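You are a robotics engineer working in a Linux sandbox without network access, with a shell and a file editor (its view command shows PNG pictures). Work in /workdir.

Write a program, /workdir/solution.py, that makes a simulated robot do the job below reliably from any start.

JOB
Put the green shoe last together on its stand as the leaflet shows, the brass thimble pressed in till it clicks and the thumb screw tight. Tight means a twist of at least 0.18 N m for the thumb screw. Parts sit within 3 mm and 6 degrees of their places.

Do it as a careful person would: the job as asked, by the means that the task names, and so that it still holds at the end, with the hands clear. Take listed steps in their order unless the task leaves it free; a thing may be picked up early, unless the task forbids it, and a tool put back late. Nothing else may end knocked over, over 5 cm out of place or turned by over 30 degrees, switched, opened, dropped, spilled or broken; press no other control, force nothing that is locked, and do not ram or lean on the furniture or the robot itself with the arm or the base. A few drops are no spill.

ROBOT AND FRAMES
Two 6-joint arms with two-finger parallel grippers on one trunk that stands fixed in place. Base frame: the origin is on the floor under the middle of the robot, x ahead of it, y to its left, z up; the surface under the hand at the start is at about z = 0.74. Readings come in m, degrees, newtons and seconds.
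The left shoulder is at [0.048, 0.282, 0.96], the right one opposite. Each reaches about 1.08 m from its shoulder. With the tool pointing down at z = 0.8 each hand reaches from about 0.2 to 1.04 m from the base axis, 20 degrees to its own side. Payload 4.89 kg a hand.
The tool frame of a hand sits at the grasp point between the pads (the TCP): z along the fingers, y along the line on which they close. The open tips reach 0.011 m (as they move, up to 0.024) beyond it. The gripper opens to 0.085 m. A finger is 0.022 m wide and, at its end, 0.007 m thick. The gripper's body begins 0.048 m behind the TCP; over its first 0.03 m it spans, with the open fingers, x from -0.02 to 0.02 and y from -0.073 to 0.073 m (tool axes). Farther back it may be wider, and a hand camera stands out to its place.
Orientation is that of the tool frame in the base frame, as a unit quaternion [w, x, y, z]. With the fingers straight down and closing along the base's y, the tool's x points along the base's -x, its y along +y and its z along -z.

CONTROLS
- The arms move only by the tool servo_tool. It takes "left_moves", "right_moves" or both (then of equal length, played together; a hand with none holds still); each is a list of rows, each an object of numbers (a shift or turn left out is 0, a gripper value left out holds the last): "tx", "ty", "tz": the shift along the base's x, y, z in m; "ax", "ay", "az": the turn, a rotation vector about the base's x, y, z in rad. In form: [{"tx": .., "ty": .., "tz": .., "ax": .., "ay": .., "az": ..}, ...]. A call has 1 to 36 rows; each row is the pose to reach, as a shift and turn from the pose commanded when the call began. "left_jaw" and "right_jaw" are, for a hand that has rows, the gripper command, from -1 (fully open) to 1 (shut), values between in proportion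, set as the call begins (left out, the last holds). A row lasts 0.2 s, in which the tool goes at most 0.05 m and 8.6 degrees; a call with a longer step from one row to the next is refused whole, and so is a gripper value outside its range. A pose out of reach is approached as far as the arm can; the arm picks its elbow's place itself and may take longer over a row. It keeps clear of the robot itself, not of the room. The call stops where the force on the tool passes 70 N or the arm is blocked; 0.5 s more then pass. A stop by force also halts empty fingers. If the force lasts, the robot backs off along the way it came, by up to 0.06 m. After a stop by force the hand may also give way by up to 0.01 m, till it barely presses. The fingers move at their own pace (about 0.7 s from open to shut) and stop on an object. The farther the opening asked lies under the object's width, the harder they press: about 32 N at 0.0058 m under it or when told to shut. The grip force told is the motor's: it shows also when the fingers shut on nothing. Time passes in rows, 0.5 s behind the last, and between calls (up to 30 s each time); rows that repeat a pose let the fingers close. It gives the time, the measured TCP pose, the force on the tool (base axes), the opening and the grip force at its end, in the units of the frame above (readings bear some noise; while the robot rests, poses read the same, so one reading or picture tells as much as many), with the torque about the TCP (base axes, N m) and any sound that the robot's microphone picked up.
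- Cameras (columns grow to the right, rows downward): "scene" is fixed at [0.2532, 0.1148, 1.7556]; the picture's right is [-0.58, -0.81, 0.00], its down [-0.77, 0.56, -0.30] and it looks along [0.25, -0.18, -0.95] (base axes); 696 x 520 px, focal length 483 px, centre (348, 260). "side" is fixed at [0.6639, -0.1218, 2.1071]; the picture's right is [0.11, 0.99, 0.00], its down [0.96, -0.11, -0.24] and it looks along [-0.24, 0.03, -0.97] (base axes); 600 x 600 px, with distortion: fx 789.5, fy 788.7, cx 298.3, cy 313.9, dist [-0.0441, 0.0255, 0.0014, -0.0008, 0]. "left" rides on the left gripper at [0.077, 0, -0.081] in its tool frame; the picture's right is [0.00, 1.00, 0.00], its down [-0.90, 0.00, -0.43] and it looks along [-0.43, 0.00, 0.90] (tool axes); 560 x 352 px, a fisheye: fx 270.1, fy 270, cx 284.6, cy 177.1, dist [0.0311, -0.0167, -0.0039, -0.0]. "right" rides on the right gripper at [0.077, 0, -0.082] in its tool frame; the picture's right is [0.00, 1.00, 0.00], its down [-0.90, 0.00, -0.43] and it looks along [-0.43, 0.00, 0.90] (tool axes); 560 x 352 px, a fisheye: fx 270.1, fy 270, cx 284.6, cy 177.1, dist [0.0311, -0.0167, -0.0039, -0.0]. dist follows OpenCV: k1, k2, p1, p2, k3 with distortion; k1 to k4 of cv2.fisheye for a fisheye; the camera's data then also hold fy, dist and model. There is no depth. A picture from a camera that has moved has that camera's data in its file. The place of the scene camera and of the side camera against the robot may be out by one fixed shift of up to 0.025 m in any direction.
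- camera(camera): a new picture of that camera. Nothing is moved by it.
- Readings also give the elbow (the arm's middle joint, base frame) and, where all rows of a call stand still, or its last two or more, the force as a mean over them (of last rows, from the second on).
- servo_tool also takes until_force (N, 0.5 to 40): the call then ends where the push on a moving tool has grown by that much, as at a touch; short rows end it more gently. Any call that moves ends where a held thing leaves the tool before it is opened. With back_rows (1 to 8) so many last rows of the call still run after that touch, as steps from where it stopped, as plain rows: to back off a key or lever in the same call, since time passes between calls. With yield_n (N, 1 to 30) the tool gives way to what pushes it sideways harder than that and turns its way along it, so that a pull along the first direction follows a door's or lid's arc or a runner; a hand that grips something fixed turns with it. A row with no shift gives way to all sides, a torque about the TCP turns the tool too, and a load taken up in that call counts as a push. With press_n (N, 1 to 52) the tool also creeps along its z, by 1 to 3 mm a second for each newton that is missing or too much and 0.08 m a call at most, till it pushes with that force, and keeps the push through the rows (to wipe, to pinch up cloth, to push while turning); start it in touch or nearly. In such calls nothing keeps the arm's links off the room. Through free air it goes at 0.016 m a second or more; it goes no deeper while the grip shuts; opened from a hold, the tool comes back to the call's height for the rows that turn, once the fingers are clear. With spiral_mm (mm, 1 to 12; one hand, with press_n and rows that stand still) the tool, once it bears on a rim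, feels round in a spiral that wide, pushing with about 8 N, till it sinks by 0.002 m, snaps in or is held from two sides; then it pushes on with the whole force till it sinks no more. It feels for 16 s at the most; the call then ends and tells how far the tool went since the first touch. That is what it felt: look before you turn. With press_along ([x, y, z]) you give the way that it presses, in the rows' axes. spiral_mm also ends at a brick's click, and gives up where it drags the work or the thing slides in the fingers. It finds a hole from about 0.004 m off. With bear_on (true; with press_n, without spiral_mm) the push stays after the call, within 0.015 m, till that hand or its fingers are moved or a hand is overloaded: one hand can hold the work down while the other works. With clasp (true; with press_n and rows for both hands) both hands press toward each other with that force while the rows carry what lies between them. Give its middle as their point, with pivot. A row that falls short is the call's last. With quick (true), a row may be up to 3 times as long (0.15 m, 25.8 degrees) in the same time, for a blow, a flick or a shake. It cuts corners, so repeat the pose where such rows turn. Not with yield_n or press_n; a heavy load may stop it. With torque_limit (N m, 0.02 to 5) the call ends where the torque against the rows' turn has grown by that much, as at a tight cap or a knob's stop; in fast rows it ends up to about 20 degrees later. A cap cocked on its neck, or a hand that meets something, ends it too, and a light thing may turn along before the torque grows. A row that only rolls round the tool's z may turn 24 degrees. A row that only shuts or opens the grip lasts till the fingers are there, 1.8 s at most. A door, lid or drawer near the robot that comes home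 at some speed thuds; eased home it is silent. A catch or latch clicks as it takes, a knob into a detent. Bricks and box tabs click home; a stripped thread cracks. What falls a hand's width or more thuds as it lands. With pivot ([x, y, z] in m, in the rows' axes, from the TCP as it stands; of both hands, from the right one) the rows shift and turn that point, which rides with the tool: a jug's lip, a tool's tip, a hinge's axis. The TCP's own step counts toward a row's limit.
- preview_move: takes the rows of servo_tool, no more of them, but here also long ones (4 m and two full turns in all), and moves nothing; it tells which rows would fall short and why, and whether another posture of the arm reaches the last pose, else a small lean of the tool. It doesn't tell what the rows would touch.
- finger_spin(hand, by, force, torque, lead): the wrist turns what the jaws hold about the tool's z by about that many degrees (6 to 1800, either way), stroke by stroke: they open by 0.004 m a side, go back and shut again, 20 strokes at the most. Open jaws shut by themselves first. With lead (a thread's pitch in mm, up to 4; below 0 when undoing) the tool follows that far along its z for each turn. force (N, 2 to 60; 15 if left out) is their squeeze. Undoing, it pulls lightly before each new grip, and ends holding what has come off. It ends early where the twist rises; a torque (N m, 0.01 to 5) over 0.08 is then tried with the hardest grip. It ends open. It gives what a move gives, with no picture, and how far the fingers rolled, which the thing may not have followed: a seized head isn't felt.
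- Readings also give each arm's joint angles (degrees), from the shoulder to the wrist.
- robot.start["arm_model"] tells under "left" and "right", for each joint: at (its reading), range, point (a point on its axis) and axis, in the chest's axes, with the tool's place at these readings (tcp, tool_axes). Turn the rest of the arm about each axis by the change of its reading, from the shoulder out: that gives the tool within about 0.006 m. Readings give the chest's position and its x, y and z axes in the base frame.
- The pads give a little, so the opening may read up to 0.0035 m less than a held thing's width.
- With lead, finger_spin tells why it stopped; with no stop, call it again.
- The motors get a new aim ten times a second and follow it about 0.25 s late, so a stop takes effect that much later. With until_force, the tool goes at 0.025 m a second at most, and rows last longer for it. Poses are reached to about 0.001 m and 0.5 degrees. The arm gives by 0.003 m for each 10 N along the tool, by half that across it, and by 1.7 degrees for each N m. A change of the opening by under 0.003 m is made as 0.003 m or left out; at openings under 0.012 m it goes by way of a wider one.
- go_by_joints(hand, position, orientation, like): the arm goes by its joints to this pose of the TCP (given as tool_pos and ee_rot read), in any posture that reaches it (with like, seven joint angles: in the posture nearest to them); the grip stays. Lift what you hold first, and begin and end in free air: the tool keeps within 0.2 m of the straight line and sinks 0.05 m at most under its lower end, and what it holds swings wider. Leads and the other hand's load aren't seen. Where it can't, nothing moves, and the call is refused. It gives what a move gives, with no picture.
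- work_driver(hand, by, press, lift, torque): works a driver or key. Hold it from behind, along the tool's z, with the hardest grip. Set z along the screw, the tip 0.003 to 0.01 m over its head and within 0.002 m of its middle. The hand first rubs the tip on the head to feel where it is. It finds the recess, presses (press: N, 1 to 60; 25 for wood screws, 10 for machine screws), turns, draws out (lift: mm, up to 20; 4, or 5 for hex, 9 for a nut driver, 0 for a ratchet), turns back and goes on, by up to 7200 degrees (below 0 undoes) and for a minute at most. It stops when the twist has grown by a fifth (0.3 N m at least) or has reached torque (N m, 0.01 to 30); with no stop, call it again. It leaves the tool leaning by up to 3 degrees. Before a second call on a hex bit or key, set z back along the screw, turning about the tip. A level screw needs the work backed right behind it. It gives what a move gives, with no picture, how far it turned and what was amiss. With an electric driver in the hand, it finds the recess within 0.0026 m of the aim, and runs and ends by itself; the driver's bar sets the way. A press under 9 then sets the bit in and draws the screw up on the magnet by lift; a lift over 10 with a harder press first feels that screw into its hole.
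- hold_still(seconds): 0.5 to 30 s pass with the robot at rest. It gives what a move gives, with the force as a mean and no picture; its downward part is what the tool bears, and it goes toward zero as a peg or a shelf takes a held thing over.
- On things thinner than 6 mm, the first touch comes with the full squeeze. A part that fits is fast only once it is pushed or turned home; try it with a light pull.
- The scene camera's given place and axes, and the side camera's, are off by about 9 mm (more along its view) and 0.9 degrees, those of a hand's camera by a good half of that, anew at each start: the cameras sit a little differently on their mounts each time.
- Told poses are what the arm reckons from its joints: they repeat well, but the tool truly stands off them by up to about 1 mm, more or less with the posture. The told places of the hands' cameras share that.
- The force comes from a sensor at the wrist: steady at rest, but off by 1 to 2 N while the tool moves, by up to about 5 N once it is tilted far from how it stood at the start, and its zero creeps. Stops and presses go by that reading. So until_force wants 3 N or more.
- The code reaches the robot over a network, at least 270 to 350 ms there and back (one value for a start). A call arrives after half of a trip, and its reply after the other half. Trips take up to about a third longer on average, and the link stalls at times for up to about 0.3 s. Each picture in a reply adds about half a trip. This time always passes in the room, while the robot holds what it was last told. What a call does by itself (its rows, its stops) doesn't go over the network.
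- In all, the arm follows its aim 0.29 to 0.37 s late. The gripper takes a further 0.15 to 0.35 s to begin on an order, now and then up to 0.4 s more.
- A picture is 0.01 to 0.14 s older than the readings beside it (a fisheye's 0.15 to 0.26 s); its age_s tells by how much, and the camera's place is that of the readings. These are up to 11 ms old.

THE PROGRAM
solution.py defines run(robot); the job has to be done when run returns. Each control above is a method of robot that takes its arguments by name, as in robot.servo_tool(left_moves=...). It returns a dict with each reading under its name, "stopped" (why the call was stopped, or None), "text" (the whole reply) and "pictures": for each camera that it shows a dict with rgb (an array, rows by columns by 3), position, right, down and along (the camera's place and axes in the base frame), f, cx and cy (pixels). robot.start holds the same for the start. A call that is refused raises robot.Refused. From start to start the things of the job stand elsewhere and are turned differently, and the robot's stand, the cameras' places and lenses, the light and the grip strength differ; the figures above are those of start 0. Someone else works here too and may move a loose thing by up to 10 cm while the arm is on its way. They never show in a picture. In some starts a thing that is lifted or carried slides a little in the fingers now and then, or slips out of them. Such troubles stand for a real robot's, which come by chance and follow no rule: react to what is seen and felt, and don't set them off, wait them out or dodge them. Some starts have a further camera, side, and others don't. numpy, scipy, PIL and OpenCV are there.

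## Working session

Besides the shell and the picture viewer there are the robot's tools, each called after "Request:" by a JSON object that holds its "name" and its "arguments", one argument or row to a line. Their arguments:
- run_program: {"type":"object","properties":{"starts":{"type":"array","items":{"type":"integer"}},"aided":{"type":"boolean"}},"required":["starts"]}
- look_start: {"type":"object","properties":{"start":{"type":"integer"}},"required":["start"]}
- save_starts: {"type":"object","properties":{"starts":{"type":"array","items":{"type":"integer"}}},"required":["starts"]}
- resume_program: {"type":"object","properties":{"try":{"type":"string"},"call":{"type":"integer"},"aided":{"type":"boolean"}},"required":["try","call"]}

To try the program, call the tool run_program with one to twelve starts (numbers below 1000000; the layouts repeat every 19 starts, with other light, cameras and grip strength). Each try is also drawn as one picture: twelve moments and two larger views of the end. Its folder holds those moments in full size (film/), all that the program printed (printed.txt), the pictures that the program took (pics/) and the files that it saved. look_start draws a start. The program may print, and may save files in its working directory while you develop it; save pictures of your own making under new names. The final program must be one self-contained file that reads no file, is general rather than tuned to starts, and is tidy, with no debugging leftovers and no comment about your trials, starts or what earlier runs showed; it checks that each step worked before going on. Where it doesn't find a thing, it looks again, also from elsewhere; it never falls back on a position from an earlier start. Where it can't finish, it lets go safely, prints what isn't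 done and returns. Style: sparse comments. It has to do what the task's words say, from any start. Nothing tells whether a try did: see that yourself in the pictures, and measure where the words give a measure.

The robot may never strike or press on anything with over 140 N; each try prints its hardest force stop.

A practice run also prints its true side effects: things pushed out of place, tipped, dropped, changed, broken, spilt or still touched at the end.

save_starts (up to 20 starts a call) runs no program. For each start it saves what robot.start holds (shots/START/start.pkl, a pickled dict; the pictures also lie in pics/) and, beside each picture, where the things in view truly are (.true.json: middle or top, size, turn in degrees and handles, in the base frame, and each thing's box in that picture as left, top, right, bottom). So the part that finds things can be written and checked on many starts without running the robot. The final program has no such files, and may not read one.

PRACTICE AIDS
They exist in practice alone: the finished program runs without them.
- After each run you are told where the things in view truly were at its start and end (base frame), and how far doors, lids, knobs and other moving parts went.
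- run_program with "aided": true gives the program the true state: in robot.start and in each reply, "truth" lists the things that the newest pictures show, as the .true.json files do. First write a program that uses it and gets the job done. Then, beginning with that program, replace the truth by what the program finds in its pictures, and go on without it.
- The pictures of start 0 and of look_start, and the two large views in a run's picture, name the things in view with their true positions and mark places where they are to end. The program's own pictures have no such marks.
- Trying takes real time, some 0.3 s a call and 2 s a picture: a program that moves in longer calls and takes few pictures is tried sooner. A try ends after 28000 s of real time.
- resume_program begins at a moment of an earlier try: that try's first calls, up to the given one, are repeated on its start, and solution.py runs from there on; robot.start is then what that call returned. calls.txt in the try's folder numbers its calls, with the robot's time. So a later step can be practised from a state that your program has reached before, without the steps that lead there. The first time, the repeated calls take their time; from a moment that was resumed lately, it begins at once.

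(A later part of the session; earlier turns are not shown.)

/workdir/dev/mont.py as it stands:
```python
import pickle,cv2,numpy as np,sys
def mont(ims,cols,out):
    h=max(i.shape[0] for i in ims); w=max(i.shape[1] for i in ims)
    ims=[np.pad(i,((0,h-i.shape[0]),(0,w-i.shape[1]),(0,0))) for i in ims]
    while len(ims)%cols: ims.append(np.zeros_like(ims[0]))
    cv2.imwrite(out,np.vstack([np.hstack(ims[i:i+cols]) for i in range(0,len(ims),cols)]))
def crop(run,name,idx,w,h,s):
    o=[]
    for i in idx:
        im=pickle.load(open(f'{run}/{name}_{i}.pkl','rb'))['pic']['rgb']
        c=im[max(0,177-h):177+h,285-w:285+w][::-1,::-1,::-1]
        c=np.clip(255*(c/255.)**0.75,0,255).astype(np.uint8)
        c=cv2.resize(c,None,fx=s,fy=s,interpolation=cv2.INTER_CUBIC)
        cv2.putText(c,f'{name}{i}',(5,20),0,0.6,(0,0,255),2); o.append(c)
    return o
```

```bash
cd /workdir/dev; cat src/d_astray.py src/e_grasp.py src/f_arm.py
```

```text
# ---------------------------------------------------------------- things that lie anyhow

def unexplained(view, shape, beside):
    """Pixels of the shape's colour that belong to none of the things beside it."""
    fresh = (view.likeness(shape.colour) > 0.5) & (view.usable > 0)
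    for other, pose in beside:
        if other.colour == shape.colour:
            fresh &= ~view.cover(carry(pose, other.pieces), 3)
    return cv2.morphologyEx(np.uint8(fresh), cv2.MORPH_OPEN, disc(1))


def stray_points(shape, views, near, spread, beside):
    """Points about near that most views show in the shape's colour, the likeliest first."""
    pitch, size = 0.004, np.ptp(shape.skin, axis=0).min()
    masks, layers = [np.float32(unexplained(view, shape, beside)) for view in views], []
    heights = TABLE_Z + np.arange(0.01, 0.1, 0.008)
    for z in heights:
        grid = plane_grid((*near[:2], z), 2 * spread, pitch)
        like, known = np.sum([view.overhead(mask, grid) for view, mask in zip(views, masks)], 0)
        layers.append(cv2.GaussianBlur((like / np.maximum(known, 3)) ** 2, (0, 0), size / pitch / 3))
    score = np.max(layers, 0) / (1 + np.sum((grid - near)[..., :2] ** 2, 2) / spread ** 2)
    peaks = np.argwhere((score >= cv2.dilate(score, disc(8))) & (score > 0.003))
    return [np.r_[grid[i, j, :2], heights[np.argmax(layers, 0)[i, j]]] for i, j in sorted(peaks, key=lambda p: -score[tuple(p)])]


def locate_stray(shape, views, centre, beside, hints=()):
    """Finds a shape in any attitude near centre by climbing from many trial poses. Returns the pose and how sure it is."""
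    random = np.random.default_rng(0)
    points, clues = shape.skin[:130] - shape.middle, []
    for view in views:
        inside = cv2.morphologyEx(np.uint8(view.likeness(shape.colour) > 0.5), cv2.MORPH_CLOSE, disc(4))
        outside = np.minimum(cv2.distanceTransform(np.uint8((inside == 0) & (view.usable > 0)), cv2.DIST_L2, 3), 15)
        _, blobs = cv2.connectedComponents(unexplained(view, shape, beside))
        pixels = np.argwhere((blobs > 0) & (cv2.erode(inside, disc(1)) == 0))[:, ::-1]
        apart = norm(pixels - view.project(centre), axis=1) * norm(view.pose[:3, 3] - centre) / view.focal[0]
        labels = blobs[pixels[:, 1], pixels[:, 0]]
        size = norm(points, axis=1).max()
        pixels = pixels[np.isin(labels, labels[apart < 0.9 * size]) & (apart < 1.5 * size)]
        clues.append((view, outside, np.float32(random.permutation(pixels)[:24])))

    def cost(turns, shifts):
        placed = np.einsum("nij,pj->npi", turns.as_matrix(), points) + shifts[:, None]
        total = np.maximum(TABLE_Z - placed[..., 2].min(1), 0) / MM
        for view, outside, marks in clues:
            pixels = np.float32(view.project(placed))
            total += 3 * cv2.remap(outside, pixels[..., 0], pixels[..., 1], cv2.INTER_LINEAR).mean(1)
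            squares = (marks ** 2).sum(1) - 2 * pixels @ marks.T + (pixels ** 2).sum(2)[..., None]
            total += np.sqrt(squares.min(1).clip(4, 400)).sum(1) / 24
        return total

    turns = Rotation.from_quat(random.normal(size=(900, 4)))
    shifts = np.tile(centre, (900, 1))
    for count, rounds, shake in ((900, 8, 8), (300, 14, 5), (100, 25, 3), (40, 40, 1.5)):
        costs = cost(turns, shifts)
        best = np.argsort(costs)[:count]
        turns, shifts, costs = turns[best], shifts[best], costs[best]
        for _ in range(rounds):
            step = random.normal(size=(count, 6)) * shake * np.repeat([0.7 * MM, 1.6 * DEG], 3)
            trial = cost(Rotation.from_rotvec(step[:, 3:]) * turns, shifts + step[:, :3])
            step[trial >= costs] = 0
            turns, shifts, costs = Rotation.from_rotvec(step[:, 3:]) * turns, shifts + step[:, :3], np.minimum(costs, trial)

    starts = list(hints)
    for k in np.argsort(costs):
        pose = frame(shifts[k], turns[k].as_matrix()) @ frame(-shape.middle)
        if len(starts) < 8 and all(norm(difference(pose, other)[3:]) > 15 * DEG for other in starts):
            starts.append(pose)
    fits = [fit(shape, views, pose, (4, 4, 4, 8, 8, 8), None, (8, 6, 4, 3, 2, 2), beside) for pose in starts]
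    costs = cost(Rotation.from_matrix([pose[:3, :3] for pose, _ in fits]), np.array([carry(pose, shape.middle) for pose, _ in fits]))
    return fits[np.argmax([share - 0.03 * loss for (_, share), loss in zip(fits, costs)])]


# ---------------------------------------------------------------- grasps that put a thing right

STAND_PINS = np.array([(-36.5, 13, 16), (42.5, 13, 16), (-38, 97, 16), (24, 97, 16)]) * MM
# Lines along which a green part can be pinched: a point in mm and an axis.
PINCHES = {FOREPART: [((4, -14, 18), 0)],
           HEEL: [((0, -64, 22), 0), ((0, -70, 47), 1), ((0, -62, 30), 2)],
           INSTEP: [((4, -12, 41), 0), ((3, -2, 39), 1)]}
WRIST = np.array([0, 0, -0.242])


def hand_points(gap):
    """Points on the fingers, the gripper's body, its camera and the wrist."""
    tip, side = reach(gap), gap / 2
    half = np.r_[box(np.linspace(-0.011, 0.011, 5), (side, side + 0.008), (tip, tip - 0.009)),
                 box((-0.011, 0, 0.011), (side, side + 0.016), (tip - 0.02, tip - 0.03)),
                 box((-0.02, 0, 0.02), (side + 0.002, side + 0.03), (tip - 0.04,)),
                 box((-0.02, 0.02), (0.02, 0.045 + 0.66 * side), (-0.05, -0.075)),
                 box((-0.04, 0.04), (0.01, 0.05), (-0.09, -0.14, -0.2)),
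                 box((0.06, 0.1), (0.025,), (-0.075, -0.11))]
    return np.r_[half, half * (1, -1, 1)]


def wrist_is_clear(hand):
    """The room's wall is on the right: the wrist may lean that way only while it is far from it."""
    return carry(hand, WRIST)[1] > min(hand[1, 3] - 0.01, -0.39)


def height_map(shape, pose, views, stand, beside):
    """Height of whatever surrounds the shape; unknown things count as tall as the parts block, unless it lies on them."""
    pitch, low = 0.0015, carry(pose, shape.skin)[:, 2].min()
    grid = plane_grid((*carry(pose, shape.middle)[:2], TABLE_Z), 0.2, pitch)
    slab = np.abs(carry(inv(stand), grid)[..., :2]) - (0.06, 0.13)
    aloft = low > TABLE_Z + 0.008 and slab[len(grid) // 2, len(grid) // 2].max() > 0
    heights = np.where(bare_table(views, grid, (shape, pose)) | (slab.max(2) < 0.008), TABLE_Z, low if aloft else 0.785)
    heights[slab.max(2) < 0] = stand[2, 3]
    bumps = [(carry(stand, STAND_PINS), 0.005), *((carry(place, other.skin), 0.003) for other, place in beside)]
    for points, radius in bumps:
        for point in points:
            near = np.abs(grid - point)[..., :2].max(2) < radius
            heights[near] = np.maximum(heights[near], point[2])
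    return [on_grid(cv2.dilate(np.float32(heights), disc(margin)), grid) for margin in (0, 2, 5)]


def pinches(shape, pose):
    """Point, closing direction and drawback of each way to pinch the shape."""
    if shape in PINCHES:
        return [(carry(pose, np.array(point) * MM), pose[:3, axis], 4 * axis) for point, axis in PINCHES[shape]]
    head, yaw = carry(pose, shape.pieces[-1].mean(0)), heading(pose[:3, 2])
    ways = [(head, turn, abs(turn) / 4) for turn in (0, -20, 20, -40, 40)]
    ways += [(carry(pose, -0.015 * UP), 0, 12), (carry(pose, shape.middle), 90, 15)]
    return [(point, about("z", yaw + turn)[:3, 1], drawback) for point, turn, drawback in ways]


class Laying:
    """The attitudes in which the hand can put things down in a lane."""

    def __init__(self, lane):
        self.lane, hands = lane, []
        for yaw, pitch, roll in box(range(-135, 136, 15), range(-55, 41, 5), range(-30, 31, 10)):
            hand = tool(lane[:3, 3], yaw, pitch) @ about("x", roll)
            lean = -hand[:3, 2] @ lane[:3, :3]
            if lean[2] > np.cos(15 * DEG) or lean[2] > 0.55 and abs(heading(lean)) < 35:
                hands.append(hand[:3, :3])
        self.hands = np.array(hands)
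        self.tilts = np.arccos(np.clip(-self.hands[:, 2, 2], -1, 1)) / DEG

    def best(self, shape, grip, gap):
        """The hand pose that lays the held shape most nearly as it should lie, and its drawback."""
        wanted = (self.lane @ shape.rest)[:3, 2]
        astray = np.arccos(np.clip(wanted @ self.hands @ grip[:3, 2], -1, 1)) / DEG
        low = (self.hands[:, 2] @ carry(grip, shape.skin[:80]).T).min(1)
        fall = np.maximum(low + 0.001 - (self.hands[:, 2] @ hand_points(gap).T).min(1), 0)
        drawback = astray + 0.2 * self.tilts + 3 * fall / MM
        k = drawback.argmin()
        spot = carry(self.lane, (0.03 * (shape in PINCHES), 0, 0)) - self.hands[k] @ carry(grip, shape.middle)
        return frame((*spot[:2], TABLE_Z - low[k] + fall[k]), self.hands[k]), drawback[k]


def grasps(shape, pose, heights, laying, leaflet_x):
    """Hand poses, with the shape's width in them, from which it can best be laid as it should lie."""
    skin, found = carry(pose, shape.skin), []
    for point, axis, drawback in pinches(shape, pose):
        if abs(axis[2]) > 0.65:
            continue
        for sign, pitch, depth, shift in box((1, -1), range(-45, 46, 15), (0.004, 0.007, 0.01), (0, -0.007, 0.007)):
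            tips = (level(point, heading(sign * axis) - 90) @ about("x", np.arcsin(sign * axis[2]) / DEG)
                    @ about("y", 180 - pitch) @ frame((shift, 0, depth)))
            local = carry(inv(tips), skin)
            across = local[(np.abs(local[:, 0]) < 0.013) & (local[:, 2] < 0.002), 1]
            width = np.ptp(across)
            if width > 0.08 or local[np.abs(local[:, 0]) < 0.022, 2].min() < -0.044 - reach(width):
                continue
            hand = tips @ frame((0, across.min() + width / 2, -reach(width)))
            if abs(tool_yaw(hand)) > 135 or not wrist_is_clear(hand):
                continue
            points = carry(hand, np.r_[hand_points(width), hand_points(min(width + 0.011, 0.085))])
            hits = np.array([np.maximum(height(points) + 0.001 - points[:, 2], 0) for height in heights]) / MM
            crowded = np.dot((20, 3, 1), np.sqrt(hits.clip(0, 10).sum(1)))
            crowded += np.maximum(points[:, 0] - 0.45 * (points[:, 2] - TABLE_Z) - leaflet_x, 0).max() / MM
            tilt = np.arccos(np.clip(-hand[2, 2], -1, 1)) / DEG
            found.append((drawback + crowded + 0.3 * tilt + (abs(shift) - depth) / MM, hand, width))
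    found = [(cost + laying.best(shape, inv(hand) @ pose, width)[1], hand, width) for cost, hand, width in found]
    return [(hand, width) for _, hand, width in sorted(found, key=lambda f: f[0])]

# ---------------------------------------------------------------- the arm

class Trouble(Exception):
    """A step didn't work out."""


class Arm:
    def __init__(self, robot, side):
        self.robot, self.side, self.reply = robot, side, robot.start

    def reading(self, name):
        return self.reply[f"{self.side}_{name}"]

    @property
    def pose(self):
        return frame(self.reading("tool_pos"), Rotation.from_quat(np.roll(self.reading("ee_rot"), -1)).as_matrix())

    @property
    def gap(self):
        return self.reading("finger_gap")

    def path(self, start, end, step=0.04, turn=7.5):
        """Even steps from start to end. The yaw passes by way of 0, where the wrist has room."""
        yaws = [tool_yaw(pose) for pose in (start, end)]
        first, last = (about("z", -yaw) @ frame(rotation=pose[:3, :3]) for yaw, pose in zip(yaws, (start, end)))
        lean, shift = difference(last, first)[3:], (end - start)[:3, 3]
        count = int(max(norm(shift) / step, np.hypot(yaws[1] - yaws[0], norm(lean) / DEG) / turn)) + 1
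        return [level(start[:3, 3] + share * shift, yaws[0] + share * (yaws[1] - yaws[0]))
                @ nudge(np.r_[0, 0, 0, share * lean]) @ first for share in np.arange(1, count + 1) / count]

    def rows(self, poses):
        names = "tx", "ty", "tz", "ax", "ay", "az"
        return {f"{self.side}_moves": [dict(zip(names, map(float, difference(pose, self.pose)))) for pose in poses]}

    def follow(self, poses, gap=None, **options):
        """Plays the poses; True if nothing stopped the hand."""
        if gap is not None:
            options[f"{self.side}_jaw"] = float(np.clip(1 - 2 * gap / 0.085, -1, 1))
        while poses:
            count = 1
            while count < min(len(poses), 36) and norm(difference(poses[count], self.pose)[3:]) < 130 * DEG:
                count += 1
            self.reply = self.robot.servo_tool(**self.rows(poses[:count]), **options)
            if self.reply["stopped"]:
                return False
            poses = poses[count:]
            if poses and norm(difference(poses[0], self.pose)[:3]) > 0.048:
                poses = self.path(self.pose, poses[0])[:-1] + poses
        return True

    def move(self, *targets, gap=None, step=0.04, turn=7.5):
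        """A move through free air."""
        for aims in (targets, targets[-1:]):
            poses = [pose for a, b in zip([self.pose, *aims], aims) for pose in self.path(a, b, step, turn)]
            if not self.follow(poses + [aims[-1]] * 2, gap):
                raise Trouble(f"the hand was stopped: {self.reply['stopped']}")
            miss = difference(aims[-1], self.pose)
            if norm(miss[:3]) < 0.003 and norm(miss[3:]) < 2 * DEG:
                return
        raise Trouble("the hand can't reach its aim")

    def settle(self, target):
        """Takes out what is left of the error after a move."""
        self.move(target, step=0.01)
        for _ in range(2):
            if norm(difference(target, self.pose)[:3]) > 0.25 * MM:
                self.move(target)

    def feel(self, target, force=6, step=0.004):
        """A guarded move; True if it ended at a touch."""
        return not self.follow(self.path(self.pose, target, step, 2) + [target], until_force=force)

    def jaws(self, gap):
        self.follow([self.pose] * 6, gap)

    def press(self, force, rows=6, **options):
        self.follow([self.pose] * rows, press_n=force, press_along=[0, 0, -1], **options)

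    def can_reach(self, *targets):
        corners = [self.pose, *targets]
        poses = [pose for a, b in zip(corners, targets) for pose in self.path(a, b, 0.2, 45)]
        return "short" not in self.robot.preview_move(**self.rows(poses))["text"]
```

```bash
cd /workdir/dev; cat src/g_job.py
```

```text
# ---------------------------------------------------------------- the job

# Where the finger tips go on each green part (mm), its width there, and how far it slides home.
GRIPS = {FOREPART: ((4.0, -14, 12), 0.0555, 0.016), HEEL: ((0, -64, 22), 0.054, 0.034),
         INSTEP: ((3.8, -9, 35.5), 0.046, 0.028)}
# The part that takes each pin, the middle and the width of its head, its shaft's length and how deep the hand puts it.
PINS = {THIMBLE: (HEEL, 0.0045, 0.020, 0.026, 0.014), SCREW: (INSTEP, 0.0115, 0.026, 0.033, 0.029)}
SURVEY = [(0.62, -0.38), (0.62, -0.12), (0.62, 0.12), (0.40, 0.12), (0.40, -0.12), (0.40, -0.38)]
# How each green part may shift (mm) and turn (degrees) between the pads, in the hand's axes.
SLIDES = {FOREPART: (0.7, 0.4, 5, 1, 12, 1), HEEL: (0.5, 0.4, 5, 1, 3, 1), INSTEP: (0.3, 0.3, 5, 0.5, 1.5, 0.5)}
CLEAR_Z = 0.86
TWIST = 0.26
ATTEMPTS = 6


def facing(yaw):
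    """Of the two hand yaws that close along one line, the one that keeps the camera off the leaflet."""
    return (yaw + 90) % 180 - 90


class Job:
    def __init__(self, robot):
        self.robot, self.arm, self.camera = robot, Arm(robot, "right"), Camera()
        self.overview, self.stand, self.placed = [], None, {}
        self.load = self.grip = None
        self.clicked = False

    # ------------------------------------------------------------ getting about and looking

    def look(self):
        picture = self.robot.camera(camera="right")["pictures"]["right"]
        return View(self.camera, picture, self.arm.pose, self.arm.gap)

    def travel(self, target, height=CLEAR_Z, gap=None):
        """Up, across and down. Sideways only on the robot's side of the stand's middle, clear of the leaflet."""
        start, corners = self.arm.pose, []
        if self.load:
            height = max(height, start[2, 3] + 0.812 - carry(start @ self.grip, self.load.pieces)[..., 2].min())
        if norm(difference(target, start)[:2]) > 0.03 or norm(difference(target, start)[3:]) > 30 * DEG:
            lane = self.stand[0, 3] - 0.02
            for pose, limit in ((start, np.inf), (start, lane), (target, lane), (target, np.inf)):
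                corners.append(frame((min(pose[0, 3], limit), pose[1, 3], max(pose[2, 3], height)), pose[:3, :3]))
        self.arm.move(*corners, target, gap=gap, step=0.025 if self.load else 0.04)

    def rise(self, height=CLEAR_Z):
        self.arm.move(raised(self.arm.pose, max(height - self.arm.pose[2, 3], 0)), step=0.015)

    def make_room(self):
        left = Arm(self.robot, "left")
        for arm in (left, self.arm):
            x, y, z = arm.pose[:3, 3]
            arm.move(tool((x - 0.04, y, max(z, 1.06))), gap=0.085)
        left.move(tool((0.4, 0.55, 1.06)))

    def survey(self):
        self.overview = []
        for x, y in SURVEY:
            if self.arm.pose[2, 3] < 1.03:
                self.travel(tool((0.40, -0.38, 1.045), 0, -10), gap=0.085)
            self.arm.move(tool((x, y, 1.045), 0, -10))
            self.overview.append(self.look())

    def aim(self, point, distance, yaw, pitch):
        """Hand pose that puts the camera at that distance from the point, looking at it."""
        hand = tool((0, 0, 0), yaw, pitch)
        return frame(point - carry(hand, (0.077 - 0.43 * distance, 0, -0.082 + 0.903 * distance))) @ hand

    def calibrate(self):
        """Finds the stand and corrects the camera's mount on its white line."""
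        if not self.overview:
            self.make_room()
            self.survey()
        self.camera.table_colour = table_colour(self.overview, (WORK_AREA[0], (0.18, 0.35)))
        for _, guess in search(STAND, self.overview, WORK_AREA)[:2]:
            self.stand, views = guess, []
            for yaw, pitch in ((0, 0), (-80, -15), (-80, 15), (0, -20), (80, 15), (80, -15)):
                self.arm.move(self.aim(guess[:3, 3], 0.25, yaw, pitch))
                views.append(self.look())
            turns = [fit_white_line(views[:1], guess @ about("z", turn)) for turn in (0, 180)]
            self.stand, share = fit_white_line(views, max(turns, key=lambda t: t[1])[0], calibrate=True)
            if share > 0.7:
                return
            self.camera.mount = np.eye(4)
        raise Trouble("the stand wasn't found")

    def beside(self, shape):
        return [(other, pose) for other, pose in self.placed.items() if other is not shape]

    def inspect(self):
        """Measures the green parts on the stand, looking along the last from both ends."""
        views, along = [], facing(STAND.yaw(self.stand))
        for yaw in sorted((along - 90, along + 90), key=lambda yaw: abs(yaw - tool_yaw(self.arm.pose))):
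            self.travel(self.aim(carry(self.stand, (0, 0, 0.03)), 0.21, yaw, 0), 0.89, gap=0.085)
            views.append(self.look())
        stand, share = fit(STAND, views, self.stand, (3, 3, 2, 0.2, 0.2, 2), beside=self.beside(STAND))
        if share < 0.5:
            raise Trouble("the stand has moved")
        self.stand = level((*stand[:2, 3], self.stand[2, 3]), STAND.yaw(stand))
        for part in GRIPS:
            if part in self.placed and not (part is INSTEP and SCREW in self.placed):
                pose, share = fit(part, views, self.placed[part], (3, 3, 1, 0.3, 0.3, 3), beside=self.beside(part))
                if share < 0.45:
                    raise Trouble(f"the {part.name} isn't in its place")
                self.placed[part] = pose

    # ------------------------------------------------------------ taking up and putting down

    def hover(self, shape, pose):
        return tool((*shape.spot(pose)[:2], 0.845), facing(shape.yaw(pose) + (0 if shape in PINS else 90)))

    def find(self, shape, guess=None):
        """Goes over each likely place until a close look shows the shape right under the hand."""
        guesses = [guess] if guess is not None else [pose for _, pose in search(shape, self.overview, WORK_AREA)]
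        for guess in guesses[:4]:
            for _ in range(3):
                self.travel(self.hover(shape, guess), gap=0.075)
                view = self.look()
                pose, sure = locate(shape, [view], shape.spot(guess), 0.05 if shape is SCREW else 0.12)
                if sure < (0.33 if shape is SCREW else 0.5 if shape is THIMBLE else 0.65):
                    break
                if norm(shape.spot(pose) - shape.spot(guess)) < 0.015:
                    return pose, view
                guess = pose
        raise Trouble(f"the {shape.name} wasn't found")

    def close_on(self, shape, hand, width):
        if self.arm.feel(hand, 6):
            raise Trouble(f"something is in the way to the {shape.name}")
        self.arm.jaws(0)
        if abs(self.arm.gap - width) > 0.005:
            self.arm.jaws(width + 0.012)
            raise Trouble(f"the fingers missed the {shape.name}")

    def check_load(self):
        if self.arm.gap < 0.008:
            shape, self.load = self.load, None
            raise Trouble(f"the {shape.name} slipped out of the fingers")

    def lift(self, shape, pose):
        self.load, self.grip = shape, inv(self.arm.pose) @ pose
        self.arm.move(raised(self.arm.pose, 0.015), step=0.005)
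        self.check_load()

    def let_go(self):
        self.arm.jaws(min(self.arm.gap + 0.013, 0.085))
        self.load = None
        self.rise()

    def free_lane(self):
        """Frame on the table with bare top along its x, for a pin and the slanting hand behind it."""
        room = room_map(self.overview, WORK_AREA, 0.004)

        def worth(place):
            x, y, yaw = place
            least = room(carry(level((x, y, 0), yaw), np.outer(np.linspace(-0.01, 0.09, 6), (1, 0, 0)))).min()
            return min(least, 0.07) - 0.05 * np.hypot(x - 0.44, y + 0.35) - 1e-4 * abs(yaw - 90)

        x, y, yaw = max(((x, y, yaw) for x in np.arange(0.36, self.stand[0, 3], 0.02) for y in np.arange(-0.39, 0.2, 0.02)
                         for yaw in (70, 90, 110)), key=worth)
        return level((x, y, TABLE_Z), yaw)

    def put_down(self):
        shape, lane = self.load, self.free_lane()
        targets = [lane @ shape.rest] if shape in PINS else [lane @ shape.resting((0.04, 0, 0), yaw) for yaw in (-90, 90)]
        target = min(targets, key=lambda pose: abs(tool_yaw(pose @ inv(self.grip))))
        hand = target @ inv(self.grip)
        self.travel(raised(hand, 0.025))
        self.look()
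        self.check_load()
        self.arm.feel(raised(hand, -0.002), 4, 0.002)
        self.let_go()
        return target

    # ------------------------------------------------------------ the green parts

    def grasp_pose(self, shape, pose, higher=0.0):
        point, width, _ = GRIPS[shape]
        return tool(carry(pose, np.array(point) * MM) + (reach(width) + higher) * UP, facing(shape.yaw(pose) + 90))

    def watch_load(self):
        """Keeps track of a part that slides or swings in the fingers."""
        self.check_load()
        view = self.look()
        contact = view.hand @ frame((0, 0, reach(view.gap) - 0.003))
        pose, share = max((fit(self.load, [view], view.hand @ self.grip, SLIDES[self.load], contact, (*wide, 5, 3, 2, 2))
                           for wide in ((), (14, 8), (26, 14, 8))), key=lambda f: f[1])
        if share < 0.35:
            raise Trouble(f"the {self.load.name} sits askew in the fingers")
        self.grip = inv(view.hand) @ pose

    def take_part(self, shape):
        pose, _ = self.find(shape)
        hand, width = self.grasp_pose(shape, pose), GRIPS[shape][1]
        self.arm.move(raised(hand, self.arm.pose[2, 3] - hand[2, 3]), gap=width + 0.018)
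        self.close_on(shape, hand, width)
        self.lift(shape, fit(shape, [self.look()], pose, (2, 2, 0.1, 0.2, 0.2, 3))[0])
        self.rise(hand[2, 3] + 0.055)
        self.watch_load()

    def lower_home(self, place):
        """Lowers the held part into its place; True if it got all the way down."""
        self.arm.feel(raised(place @ inv(self.grip), -0.005), 9, 0.002)
        if self.height_over(place) > 0.002:
            self.watch_load()
        if self.height_over(place) > 0.003:
            self.arm.press(10, spiral_mm=2.5)
            self.watch_load()
        self.check_load()
        return self.height_over(place) < 0.003

    def height_over(self, place):
        middle = self.load.pieces.mean((0, 1))
        return (carry(self.arm.pose @ self.grip, middle) - carry(place, middle))[2]

    def fit_part(self, shape):
        if shape not in self.placed:
            self.take_part(shape)
            place, way = self.placed.get(FOREPART, self.stand), GRIPS[shape][2]
            place = level((*place[:2, 3], self.stand[2, 3] + 0.0008), heading(place[:3, 0]))
            self.travel(raised(place @ inv(self.grip), way + 0.008))
            self.watch_load()
            self.arm.settle(raised(place @ inv(self.grip), way + 0.002))
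            if not self.lower_home(place):
                raise Trouble(f"the {shape.name} didn't go home")
            self.let_go()
            self.placed[shape] = place
        self.inspect()

    def misfit(self, shape):
        """How far the ends of a part lie off their places."""
        ends = shape.pieces[[0, -1]].mean(1)
        return norm((carry(self.placed[shape], ends) - carry(self.stand, ends))[:, :2], axis=1).max()

    def centre_last(self):
        for _ in range(4):
            self.inspect()
            astray = [shape for shape in (FOREPART, HEEL) if self.misfit(shape) > 0.0015]
            if not astray:
                return
            shape = max(astray, key=self.misfit)
            higher = 0.009 if shape is FOREPART else 0.003
            hand, home = (self.grasp_pose(shape, pose, higher) for pose in (self.placed[shape], self.stand))
            home = tool((*home[:2, 3], hand[2, 3]), tool_yaw(hand) + wrap(shape.yaw(self.stand) - shape.yaw(self.placed[shape])))
            self.travel(raised(hand, 0.07), gap=0.072)
            self.close_on(shape, hand, GRIPS[shape][1] - 0.002)
            self.arm.feel(home, 12, 0.001)
            self.let_go()
            self.placed[shape] = self.stand.copy()
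        self.inspect()
        if max(self.misfit(FOREPART), self.misfit(HEEL)) > 0.0028:
            raise Trouble("the last lies off the white line")

    # ------------------------------------------------------------ thimble and screw

    def pin_grasp(self, shape, pose, views):
        """The upright grasp with most room for the fingers: hand pose, opening, width, and how the pin ends up."""
        _, head, width, length, _ = PINS[shape]
        spot, yaw = shape.spot(pose), shape.yaw(pose)
        room = room_map(views, (spot[:2], 0.08), 0.0015, (shape, pose))
        corners = carry(pose, shape.pieces.reshape(-1, 3))
        options = []
        for turn in (0, -20, 20, -40, 40, 90):
            for shift in (0, -0.007, 0.007):
                site = level(carry(pose, (head if turn != 90 else -0.008) * UP), yaw + turn) @ frame((shift, 0, 0))
                local = carry(inv(site), corners)
                across = local[np.abs(local[:, 0]) < 0.016, 1]
                site, span = site @ frame((0, (across.max() + across.min()) / 2, 0)), np.ptp(across)
                sole = plane_grid((0, span / 2 + 0.012, 0), (0.011, 0.008), 0.002).reshape(-1, 3)
                least = room(carry(site, np.r_[sole, -sole])).min() + 0.3 * room(carry(site, np.r_[sole, -sole])).mean()
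                held = span if turn == 90 else width
                hand = tool((*site[:2, 3], TABLE_Z + 0.002 + reach(held)), facing(yaw + turn))
                ends = shape.resting(spot, yaw if turn == 90 else yaw + turn)
                options.append((min(least, 0.008) - 2e-5 * abs(turn) - 0.1 * abs(shift), hand, span + 0.01, held, ends))
        return max(options, key=lambda option: option[0])[1:]

    def lies_handy(self, shape, pose):
        """Whether the hand has room to take the pin at a slant from behind its head."""
        x, y, _ = shape.spot(pose)
        lane = carry(level((x, y, 0), shape.yaw(pose)), np.outer(np.linspace(0, 0.09, 6), (1, 0, 0)))
        return (abs(shape.yaw(pose) - 90) < 35 and 0.33 < x < self.stand[0, 3] + 0.01 and -0.42 < y < 0.2
                and room_map(self.overview, WORK_AREA, 0.004, (shape, pose))(lane).min() > 0.045)

    def take_pin(self, shape):
        """Lays the pin out on bare table if need be, and takes it so that the hand can stand it up."""
        _, head, width, _, _ = PINS[shape]
        pose, view = self.find(shape)
        for _ in range(2):
            if self.lies_handy(shape, pose):
                break
            hand, gap, held, pose = self.pin_grasp(shape, pose, [view, *best_views(self.overview, shape.spot(pose), 3)])
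            self.arm.move(raised(hand, self.arm.pose[2, 3] - hand[2, 3]), gap=gap)
            self.close_on(shape, hand, held)
            self.look()
            self.lift(shape, pose)
            pose, view = self.find(shape, self.put_down())
        else:
            if abs(shape.yaw(pose) - 90) > 45:
                raise Trouble(f"the {shape.name} doesn't lie handy")
        slant = tool((0, 0, 0), shape.yaw(pose), -40)
        hand = frame(carry(pose, head * UP) - carry(slant, (-0.0045 if shape is THIMBLE else -0.002, 0, reach(width) - 0.0055))) @ slant
        self.travel(raised(hand @ frame((0, 0, -0.03)), 0.02), 0.85, gap=width + 0.014)
        self.arm.move(hand @ frame((0, 0, -0.02)))
        self.close_on(shape, hand, width)
        self.look()
        self.lift(shape, pose)
        self.grip[1, 3] = 0

    def mouth(self, shape):
        part = PINS[shape][0]
        x, y, _ = carry(self.placed[part], np.array(part.holes[0][1]) * MM)
        return np.array([x, y, self.stand[2, 3] + TOP * MM + 0.0008])

    def set_pin(self, shape):
        self.take_pin(shape)
        _, _, _, length, depth = PINS[shape]
        slant = tool((0, 0, 0), 0, -np.arctan2(self.grip[0, 2], -self.grip[2, 2]) / DEG)
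        entry = frame(self.mouth(shape) + length * UP - carry(slant, self.grip[:3, 3])) @ slant
        self.travel(raised(entry, 0.012), 0.9)
        self.look()
        self.check_load()
        self.arm.settle(raised(entry, 0.002))
        self.arm.feel(raised(entry, -depth), 4, 0.002)
        if self.arm.pose[2, 3] > entry[2, 3] - 0.006:
            self.look()
            self.arm.press(8, spiral_mm=4)
        self.look()
        self.check_load()
        if self.arm.pose[2, 3] > entry[2, 3] - 0.006:
            raise Trouble(f"the {shape.name} didn't find its hole")
        self.arm.jaws(self.arm.gap + 0.014)
        self.load, self.placed[shape] = None, frame(self.mouth(shape))
        self.rise(0.9)

    def head_height(self, shape):
        """Feels for the pin's head with shut fingers and stays on it."""
        mouth = self.mouth(shape)
        self.travel(tool(mouth + 0.065 * UP), gap=0)
        if not self.arm.feel(tool(mouth + (0.004 + reach(0)) * UP), 4, 0.002):
            self.placed.pop(shape)
            raise Trouble(f"the {shape.name} isn't in its hole")
        return self.arm.pose[2, 3] - reach(0) - mouth[2]

    def press_thimble(self):
        if THIMBLE not in self.placed:
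            self.survey()
            self.set_pin(THIMBLE)
        self.head_height(THIMBLE)
        for force in (12, 20, 28, 36, 44):
            self.arm.press(force, 8)
            if any(sound in self.arm.reply["text"].partition("heard")[2] for sound in ("snap", "click")):
                self.clicked = True
                break
        height = self.arm.pose[2, 3] - reach(0) - self.mouth(THIMBLE)[2]
        self.rise(0.89)
        if not self.clicked and height > 0.0086:
            raise Trouble("the thimble didn't click")
        self.inspect()

    def tighten_screw(self):
        if SCREW not in self.placed:
            self.set_pin(SCREW)
        mouth, height = self.mouth(SCREW), self.head_height(SCREW)
        self.arm.move(tool(mouth + 0.06 * UP), gap=0.04)
        self.close_on(SCREW, tool(mouth + (height - 0.011 + reach(0.026)) * UP), 0.026)
        for _ in range(6):
            self.arm.reply = self.robot.finger_spin(hand="right", by=1200, lead=1, torque=TWIST)
            if "rose to the torque" in self.arm.reply["text"]:
                break
        else:
            raise Trouble("the thumb screw doesn't get tight")
        self.rise(0.89)
        height = self.head_height(SCREW)
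        self.rise(0.89)
        if height > 0.018:
            raise Trouble("the thumb screw is jammed")

    # ------------------------------------------------------------ the whole

    def recover(self):
        self.rise()
        if self.load and self.arm.gap > 0.008:
            self.put_down()
        self.load = None
        self.survey()

    def attempt(self, step, *parts):
        for number in range(ATTEMPTS):
            try:
                if number:
                    self.recover()
                step(*parts)
                return True
            except (Trouble, self.robot.Refused) as trouble:
                print(f"Trouble: {trouble}")
        return False

    def withdraw(self):
        self.rise()
        if self.load:
            self.put_down()
        if self.arm.pose[2, 3] < 1.0:
            self.travel(tool((0.40, -0.3, 1.0)), gap=0.085)


def run(robot):
    job = Job(robot)
    steps = {"stand found": (job.calibrate,),
             "forepart on the stand": (job.fit_part, FOREPART),
             "heel slid in": (job.fit_part, HEEL),
             "instep block set on": (job.fit_part, INSTEP),
             "thimble pressed in": (job.press_thimble,),
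             "thumb screw tight": (job.tighten_screw,),
             "last centred on the stand": (job.centre_last,)}
    while steps and job.attempt(*next(iter(steps.values()))):
        del steps[next(iter(steps))]
    try:
        job.withdraw()
    except (Trouble, robot.Refused) as trouble:
        print(f"Trouble: {trouble}")
    print("Not done: " + ", ".join(steps) if steps else "The last is put together.")
```

```bash
cd /workdir/dev; cat hooks.py lib.py show.py; ls /workdir/runs | tail -20
```

```text
# ---- development hooks
import pickle, sys, time
np.set_printoptions(suppress=True, linewidth=200, precision=2)
TN={STAND:'last stand',FOREPART:'last forepart',HEEL:'last heel',INSTEP:'instep block',THIMBLE:'last thimble',SCREW:'thumb screw'}
_LOG=open('log.txt','w',buffering=1); _print=print
def log(*a): _print(*a,file=_LOG)
def print(*a): log('>>>',*a); _print(*a)
def six(a,b): return (difference(a,b)/np.repeat([MM,DEG],3)).round(1)
def who(n=2):
    f=sys._getframe(n); o=[]
    while f and len(o)<2:
        if 'self' in f.f_locals and isinstance(f.f_locals['self'],Job) and f.f_code.co_name[0]!='<': o.append(f.f_code.co_name)
        f=f.f_back
    return '<'.join(o)
_N=[0]; _J=[None]
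def _look(self):
    _J[0]=self
    r=self.robot.camera(camera="right"); picture=r["pictures"]["right"]
    v=View(self.camera, picture, self.arm.pose, self.arm.gap); v.n=_N[0]; _N[0]+=1
    pickle.dump(dict(pic=picture,hand=v.hand,gap=v.gap,mount=self.camera.mount,colour=self.camera.table_colour,truth=r.get('truth'),who=who(),stand=self.stand,placed={k.name:p for k,p in self.placed.items()},load=self.load and self.load.name,grip=self.grip,overview=[o.n for o in self.overview if hasattr(o,'n')]),open(f'v{v.n:03d}.pkl','wb'))
    x=''
    if self.load and r.get('truth'):
        for t in r['truth']:
            if t['name']==TN[self.load]: x=f"true in hand {(carry(inv(v.hand),t['centre'])*1e3).round(1)} tilt {t['tilt']} yaw-hand {wrap(t['yaw']-tool_yaw(v.hand)):.0f}"
    if not who().startswith(('survey','calib')): log(f'  look {v.n} {who()} {x}')
    return v
Job.look=_look
def _notes(l): return [x[:200] for x in l['text'].split('\n') if not x.startswith(('left_','right_','chest','clock','right joints','left joints')) and 'as much as was asked' not in x]
_follow=Arm.follow
def follow(self,poses,gap=None,**o):
    r=_follow(self,poses,gap,**o); l=self.reply; t=_notes(l)
    if (o and (not r or 'press_n' in o)) or t or not r or (gap==0 and len(poses)==6): log(f"  {l['clock']:.0f}s {who()} {list(o.values())[:1]}{' spiral' if 'spiral_mm' in o else ''} ok={r} off={six(self.pose,poses[-1])[:3]} z={self.pose[2,3]:.4f} F={self.reading('ft_force')} gap={self.gap}",*t, l['stopped'][:90] if not r and not o else '')
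    return r
Arm.follow=follow
_fit=fit
def fit(shape,views,pose,spread,*a,**k):
    p,q=_fit(shape,views,pose,spread,*a,**k)
    if sys._getframe(1).f_code.co_name not in ('locate','<listcomp>'):
        c=frame(shape.pieces.mean((0,1))); S=_J[0].stand; w=who()
        log(f'  fit {shape.name} {w} share={q:.2f} change={six(inv(pose@c)@p@c,np.eye(4))}', f'on stand={six(inv(S)@p@c,c)}' if w.startswith('insp') else '')
        pickle.dump((shape.name,[v.n for v in views],pose,p,q),open('fits.pkl','ab'))
    return p,q
_locate=locate
def locate(shape,views,centre,radius,*a,**k):
    p,q=_locate(shape,views,centre,radius,*a,**k); log(f'  locate {shape.name} sure={q:.2f} at {(shape.spot(p)*1e3).round(1)} yaw {shape.yaw(p):.1f} moved {norm(shape.spot(p)-centre)*1e3:.0f}')
    pickle.dump((shape.name,[v.n for v in views],p,p,q),open('fits.pkl','ab')); return p,q
_search=search
def search(shape,views,region,*a,**k):
    f=_search(shape,views,region,*a,**k); log(f'  search {shape.name}',[(round(float(s),2),(shape.spot(p)[:2]*1e3).round().tolist()) for s,p in f[:4]]); return f
_fwl=fit_white_line
def fit_white_line(views,stand,*a,**k):
    p,q=_fwl(views,stand,*a,**k); log(f'  line share={q:.2f} at {(p[:3,3]*1e3).round(1)} yaw {STAND.yaw(p):.1f} mount {six(views[0].camera.mount,np.eye(4))}'); return p,q
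def _wrap(name):
    f=getattr(Job,name)
    def g(self,*a,**k):
        r=f(self,*a,**k); log(f'  {name} ->',np.round(float(r),4) if name!='pin_grasp' else (tool_yaw(r[0]).round(),np.round(r[1:3],4))); return r
    setattr(Job,name,g)
for _n in ('head_height','lies_handy','pin_grasp'): _wrap(_n)
class _Robot:
    def __init__(s,r): s.r=r
    def __getattr__(s,n): return getattr(s.r,n)
    def finger_spin(s,**k):
        l=s.r.finger_spin(**k); log(f"  {l['clock']:.0f}s spin",l['right_tool_pos'],*_notes(l)); return l
_run=run
def run(robot): _run(_Robot(robot))
def restore(robot, run, n):
    job=Job(_Robot(robot)); _J[0]=job; import glob; run=glob.glob(f'/workdir/runs/{run}*')[0]; L=lambda k: pickle.load(open(f'{run}/v{k:03d}.pkl','rb')); d=L(n); SH={s.name:s for s in TN}
    job.camera.mount=d['mount']; job.camera.table_colour=d['colour']; job.stand=d['stand']; job.placed={SH[s]:p for s,p in d['placed'].items()}
    job.load=SH.get(d['load']); job.grip=d['grip']
    job.overview=[View(job.camera,e['pic'],e['hand'],e['gap']) for e in map(L,d['overview'])]; return job
import glob,pickle,sys,time,os
exec(''.join(open(f).read() for f in sorted(glob.glob('/workdir/dev/src/[a-z]_*.py'))))
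sys.path.insert(0,'/workdir/dev')
from mont import mont
np.set_printoptions(suppress=True,linewidth=200,precision=4)
def oldview(cam,f):
    d=pickle.load(open(f,'rb')); l=d['last']; q=l['right_ee_rot']
    v=View(cam,d['pic'],frame(l['right_tool_pos'],Rotation.from_quat(q[1:]+q[:1]).as_matrix()),l['right_finger_gap']); v.truth={t['name']:t for t in d['truth'] or []}; return v
TN={STAND:'last stand',FOREPART:'last forepart',HEEL:'last heel',INSTEP:'instep block',THIMBLE:'last thimble',SCREW:'thumb screw'}
def draw(v,items,scale=1,mask=False):
    im=np.clip(v.rgb/v.camera.table_colour*150,0,255).astype(np.uint8)[...,::-1].copy()
    if mask: im[v.usable<.5,2]=160
    im=cv2.resize(im,None,fx=scale,fy=scale,interpolation=cv2.INTER_CUBIC)
    for sh,p in items:
        for src in (outline,hole_rims):
            for q in v.project(carry(p,src(v,sh,p)[0])): cv2.circle(im,tuple(np.round(((q+.5)*scale-.5)*16).astype(int).tolist()),8 if scale>1 else 1,(0,0,255),-1,shift=4)
    return im
from lib import *
SH={s.name:s for s in TN}
def view(r,n,cam=None):
    d=pickle.load(open(f'{r}/v{n:03d}.pkl','rb'))
    if cam is None: cam=Camera(); cam.mount=d['mount']; cam.table_colour=d['colour']
    v=View(cam,d['pic'],d['hand'],d['gap']); v.d=d; v.n=n; v.truth={t['name']:t for t in d['truth'] or []}; return v
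def fits(r):
    o=[]
    if not os.path.exists(f'{r}/fits.pkl'): return o
    f=open(f'{r}/fits.pkl','rb')
    while True:
        try: o.append(pickle.load(f))
        except EOFError: return o
def rundir(a): return glob.glob(f'/workdir/runs/{a}*')[0]
if __name__=='__main__':
    r=rundir(sys.argv[1]); F=fits(r); ims=[]; args=[a for a in sys.argv[2:] if a[0]!='-']; z='-z' in sys.argv
    for n in map(int,args):
        v=view(r,n); it=[(SH[f[0]],f[3]) for f in F if n in f[1]] if '-n' not in sys.argv else []
        if (v.camera.table_colour==1).all(): v.camera.table_colour=np.float32([150]*3)
        im=draw(v,it,2 if z else 1,'-m' in sys.argv)
        if z: im=im[100:660,280:840].copy()
        cv2.putText(im,f"{n} {v.d['who'][:30]}",(5,15),0,0.5,(0,255,255),1); ims.append(im)
    mont(ims,min(3,len(ims)),'/workdir/view/a.png')
005_start9
006_start19
006_start20
006_start21
006_start22
006_start23
006_start24
006_start25
007_start0
008_start0
009_start19
010_start19
011_start19
012_start1
012_start2
013_start1
014_start1
014_start2
014_start3
014_start4
```

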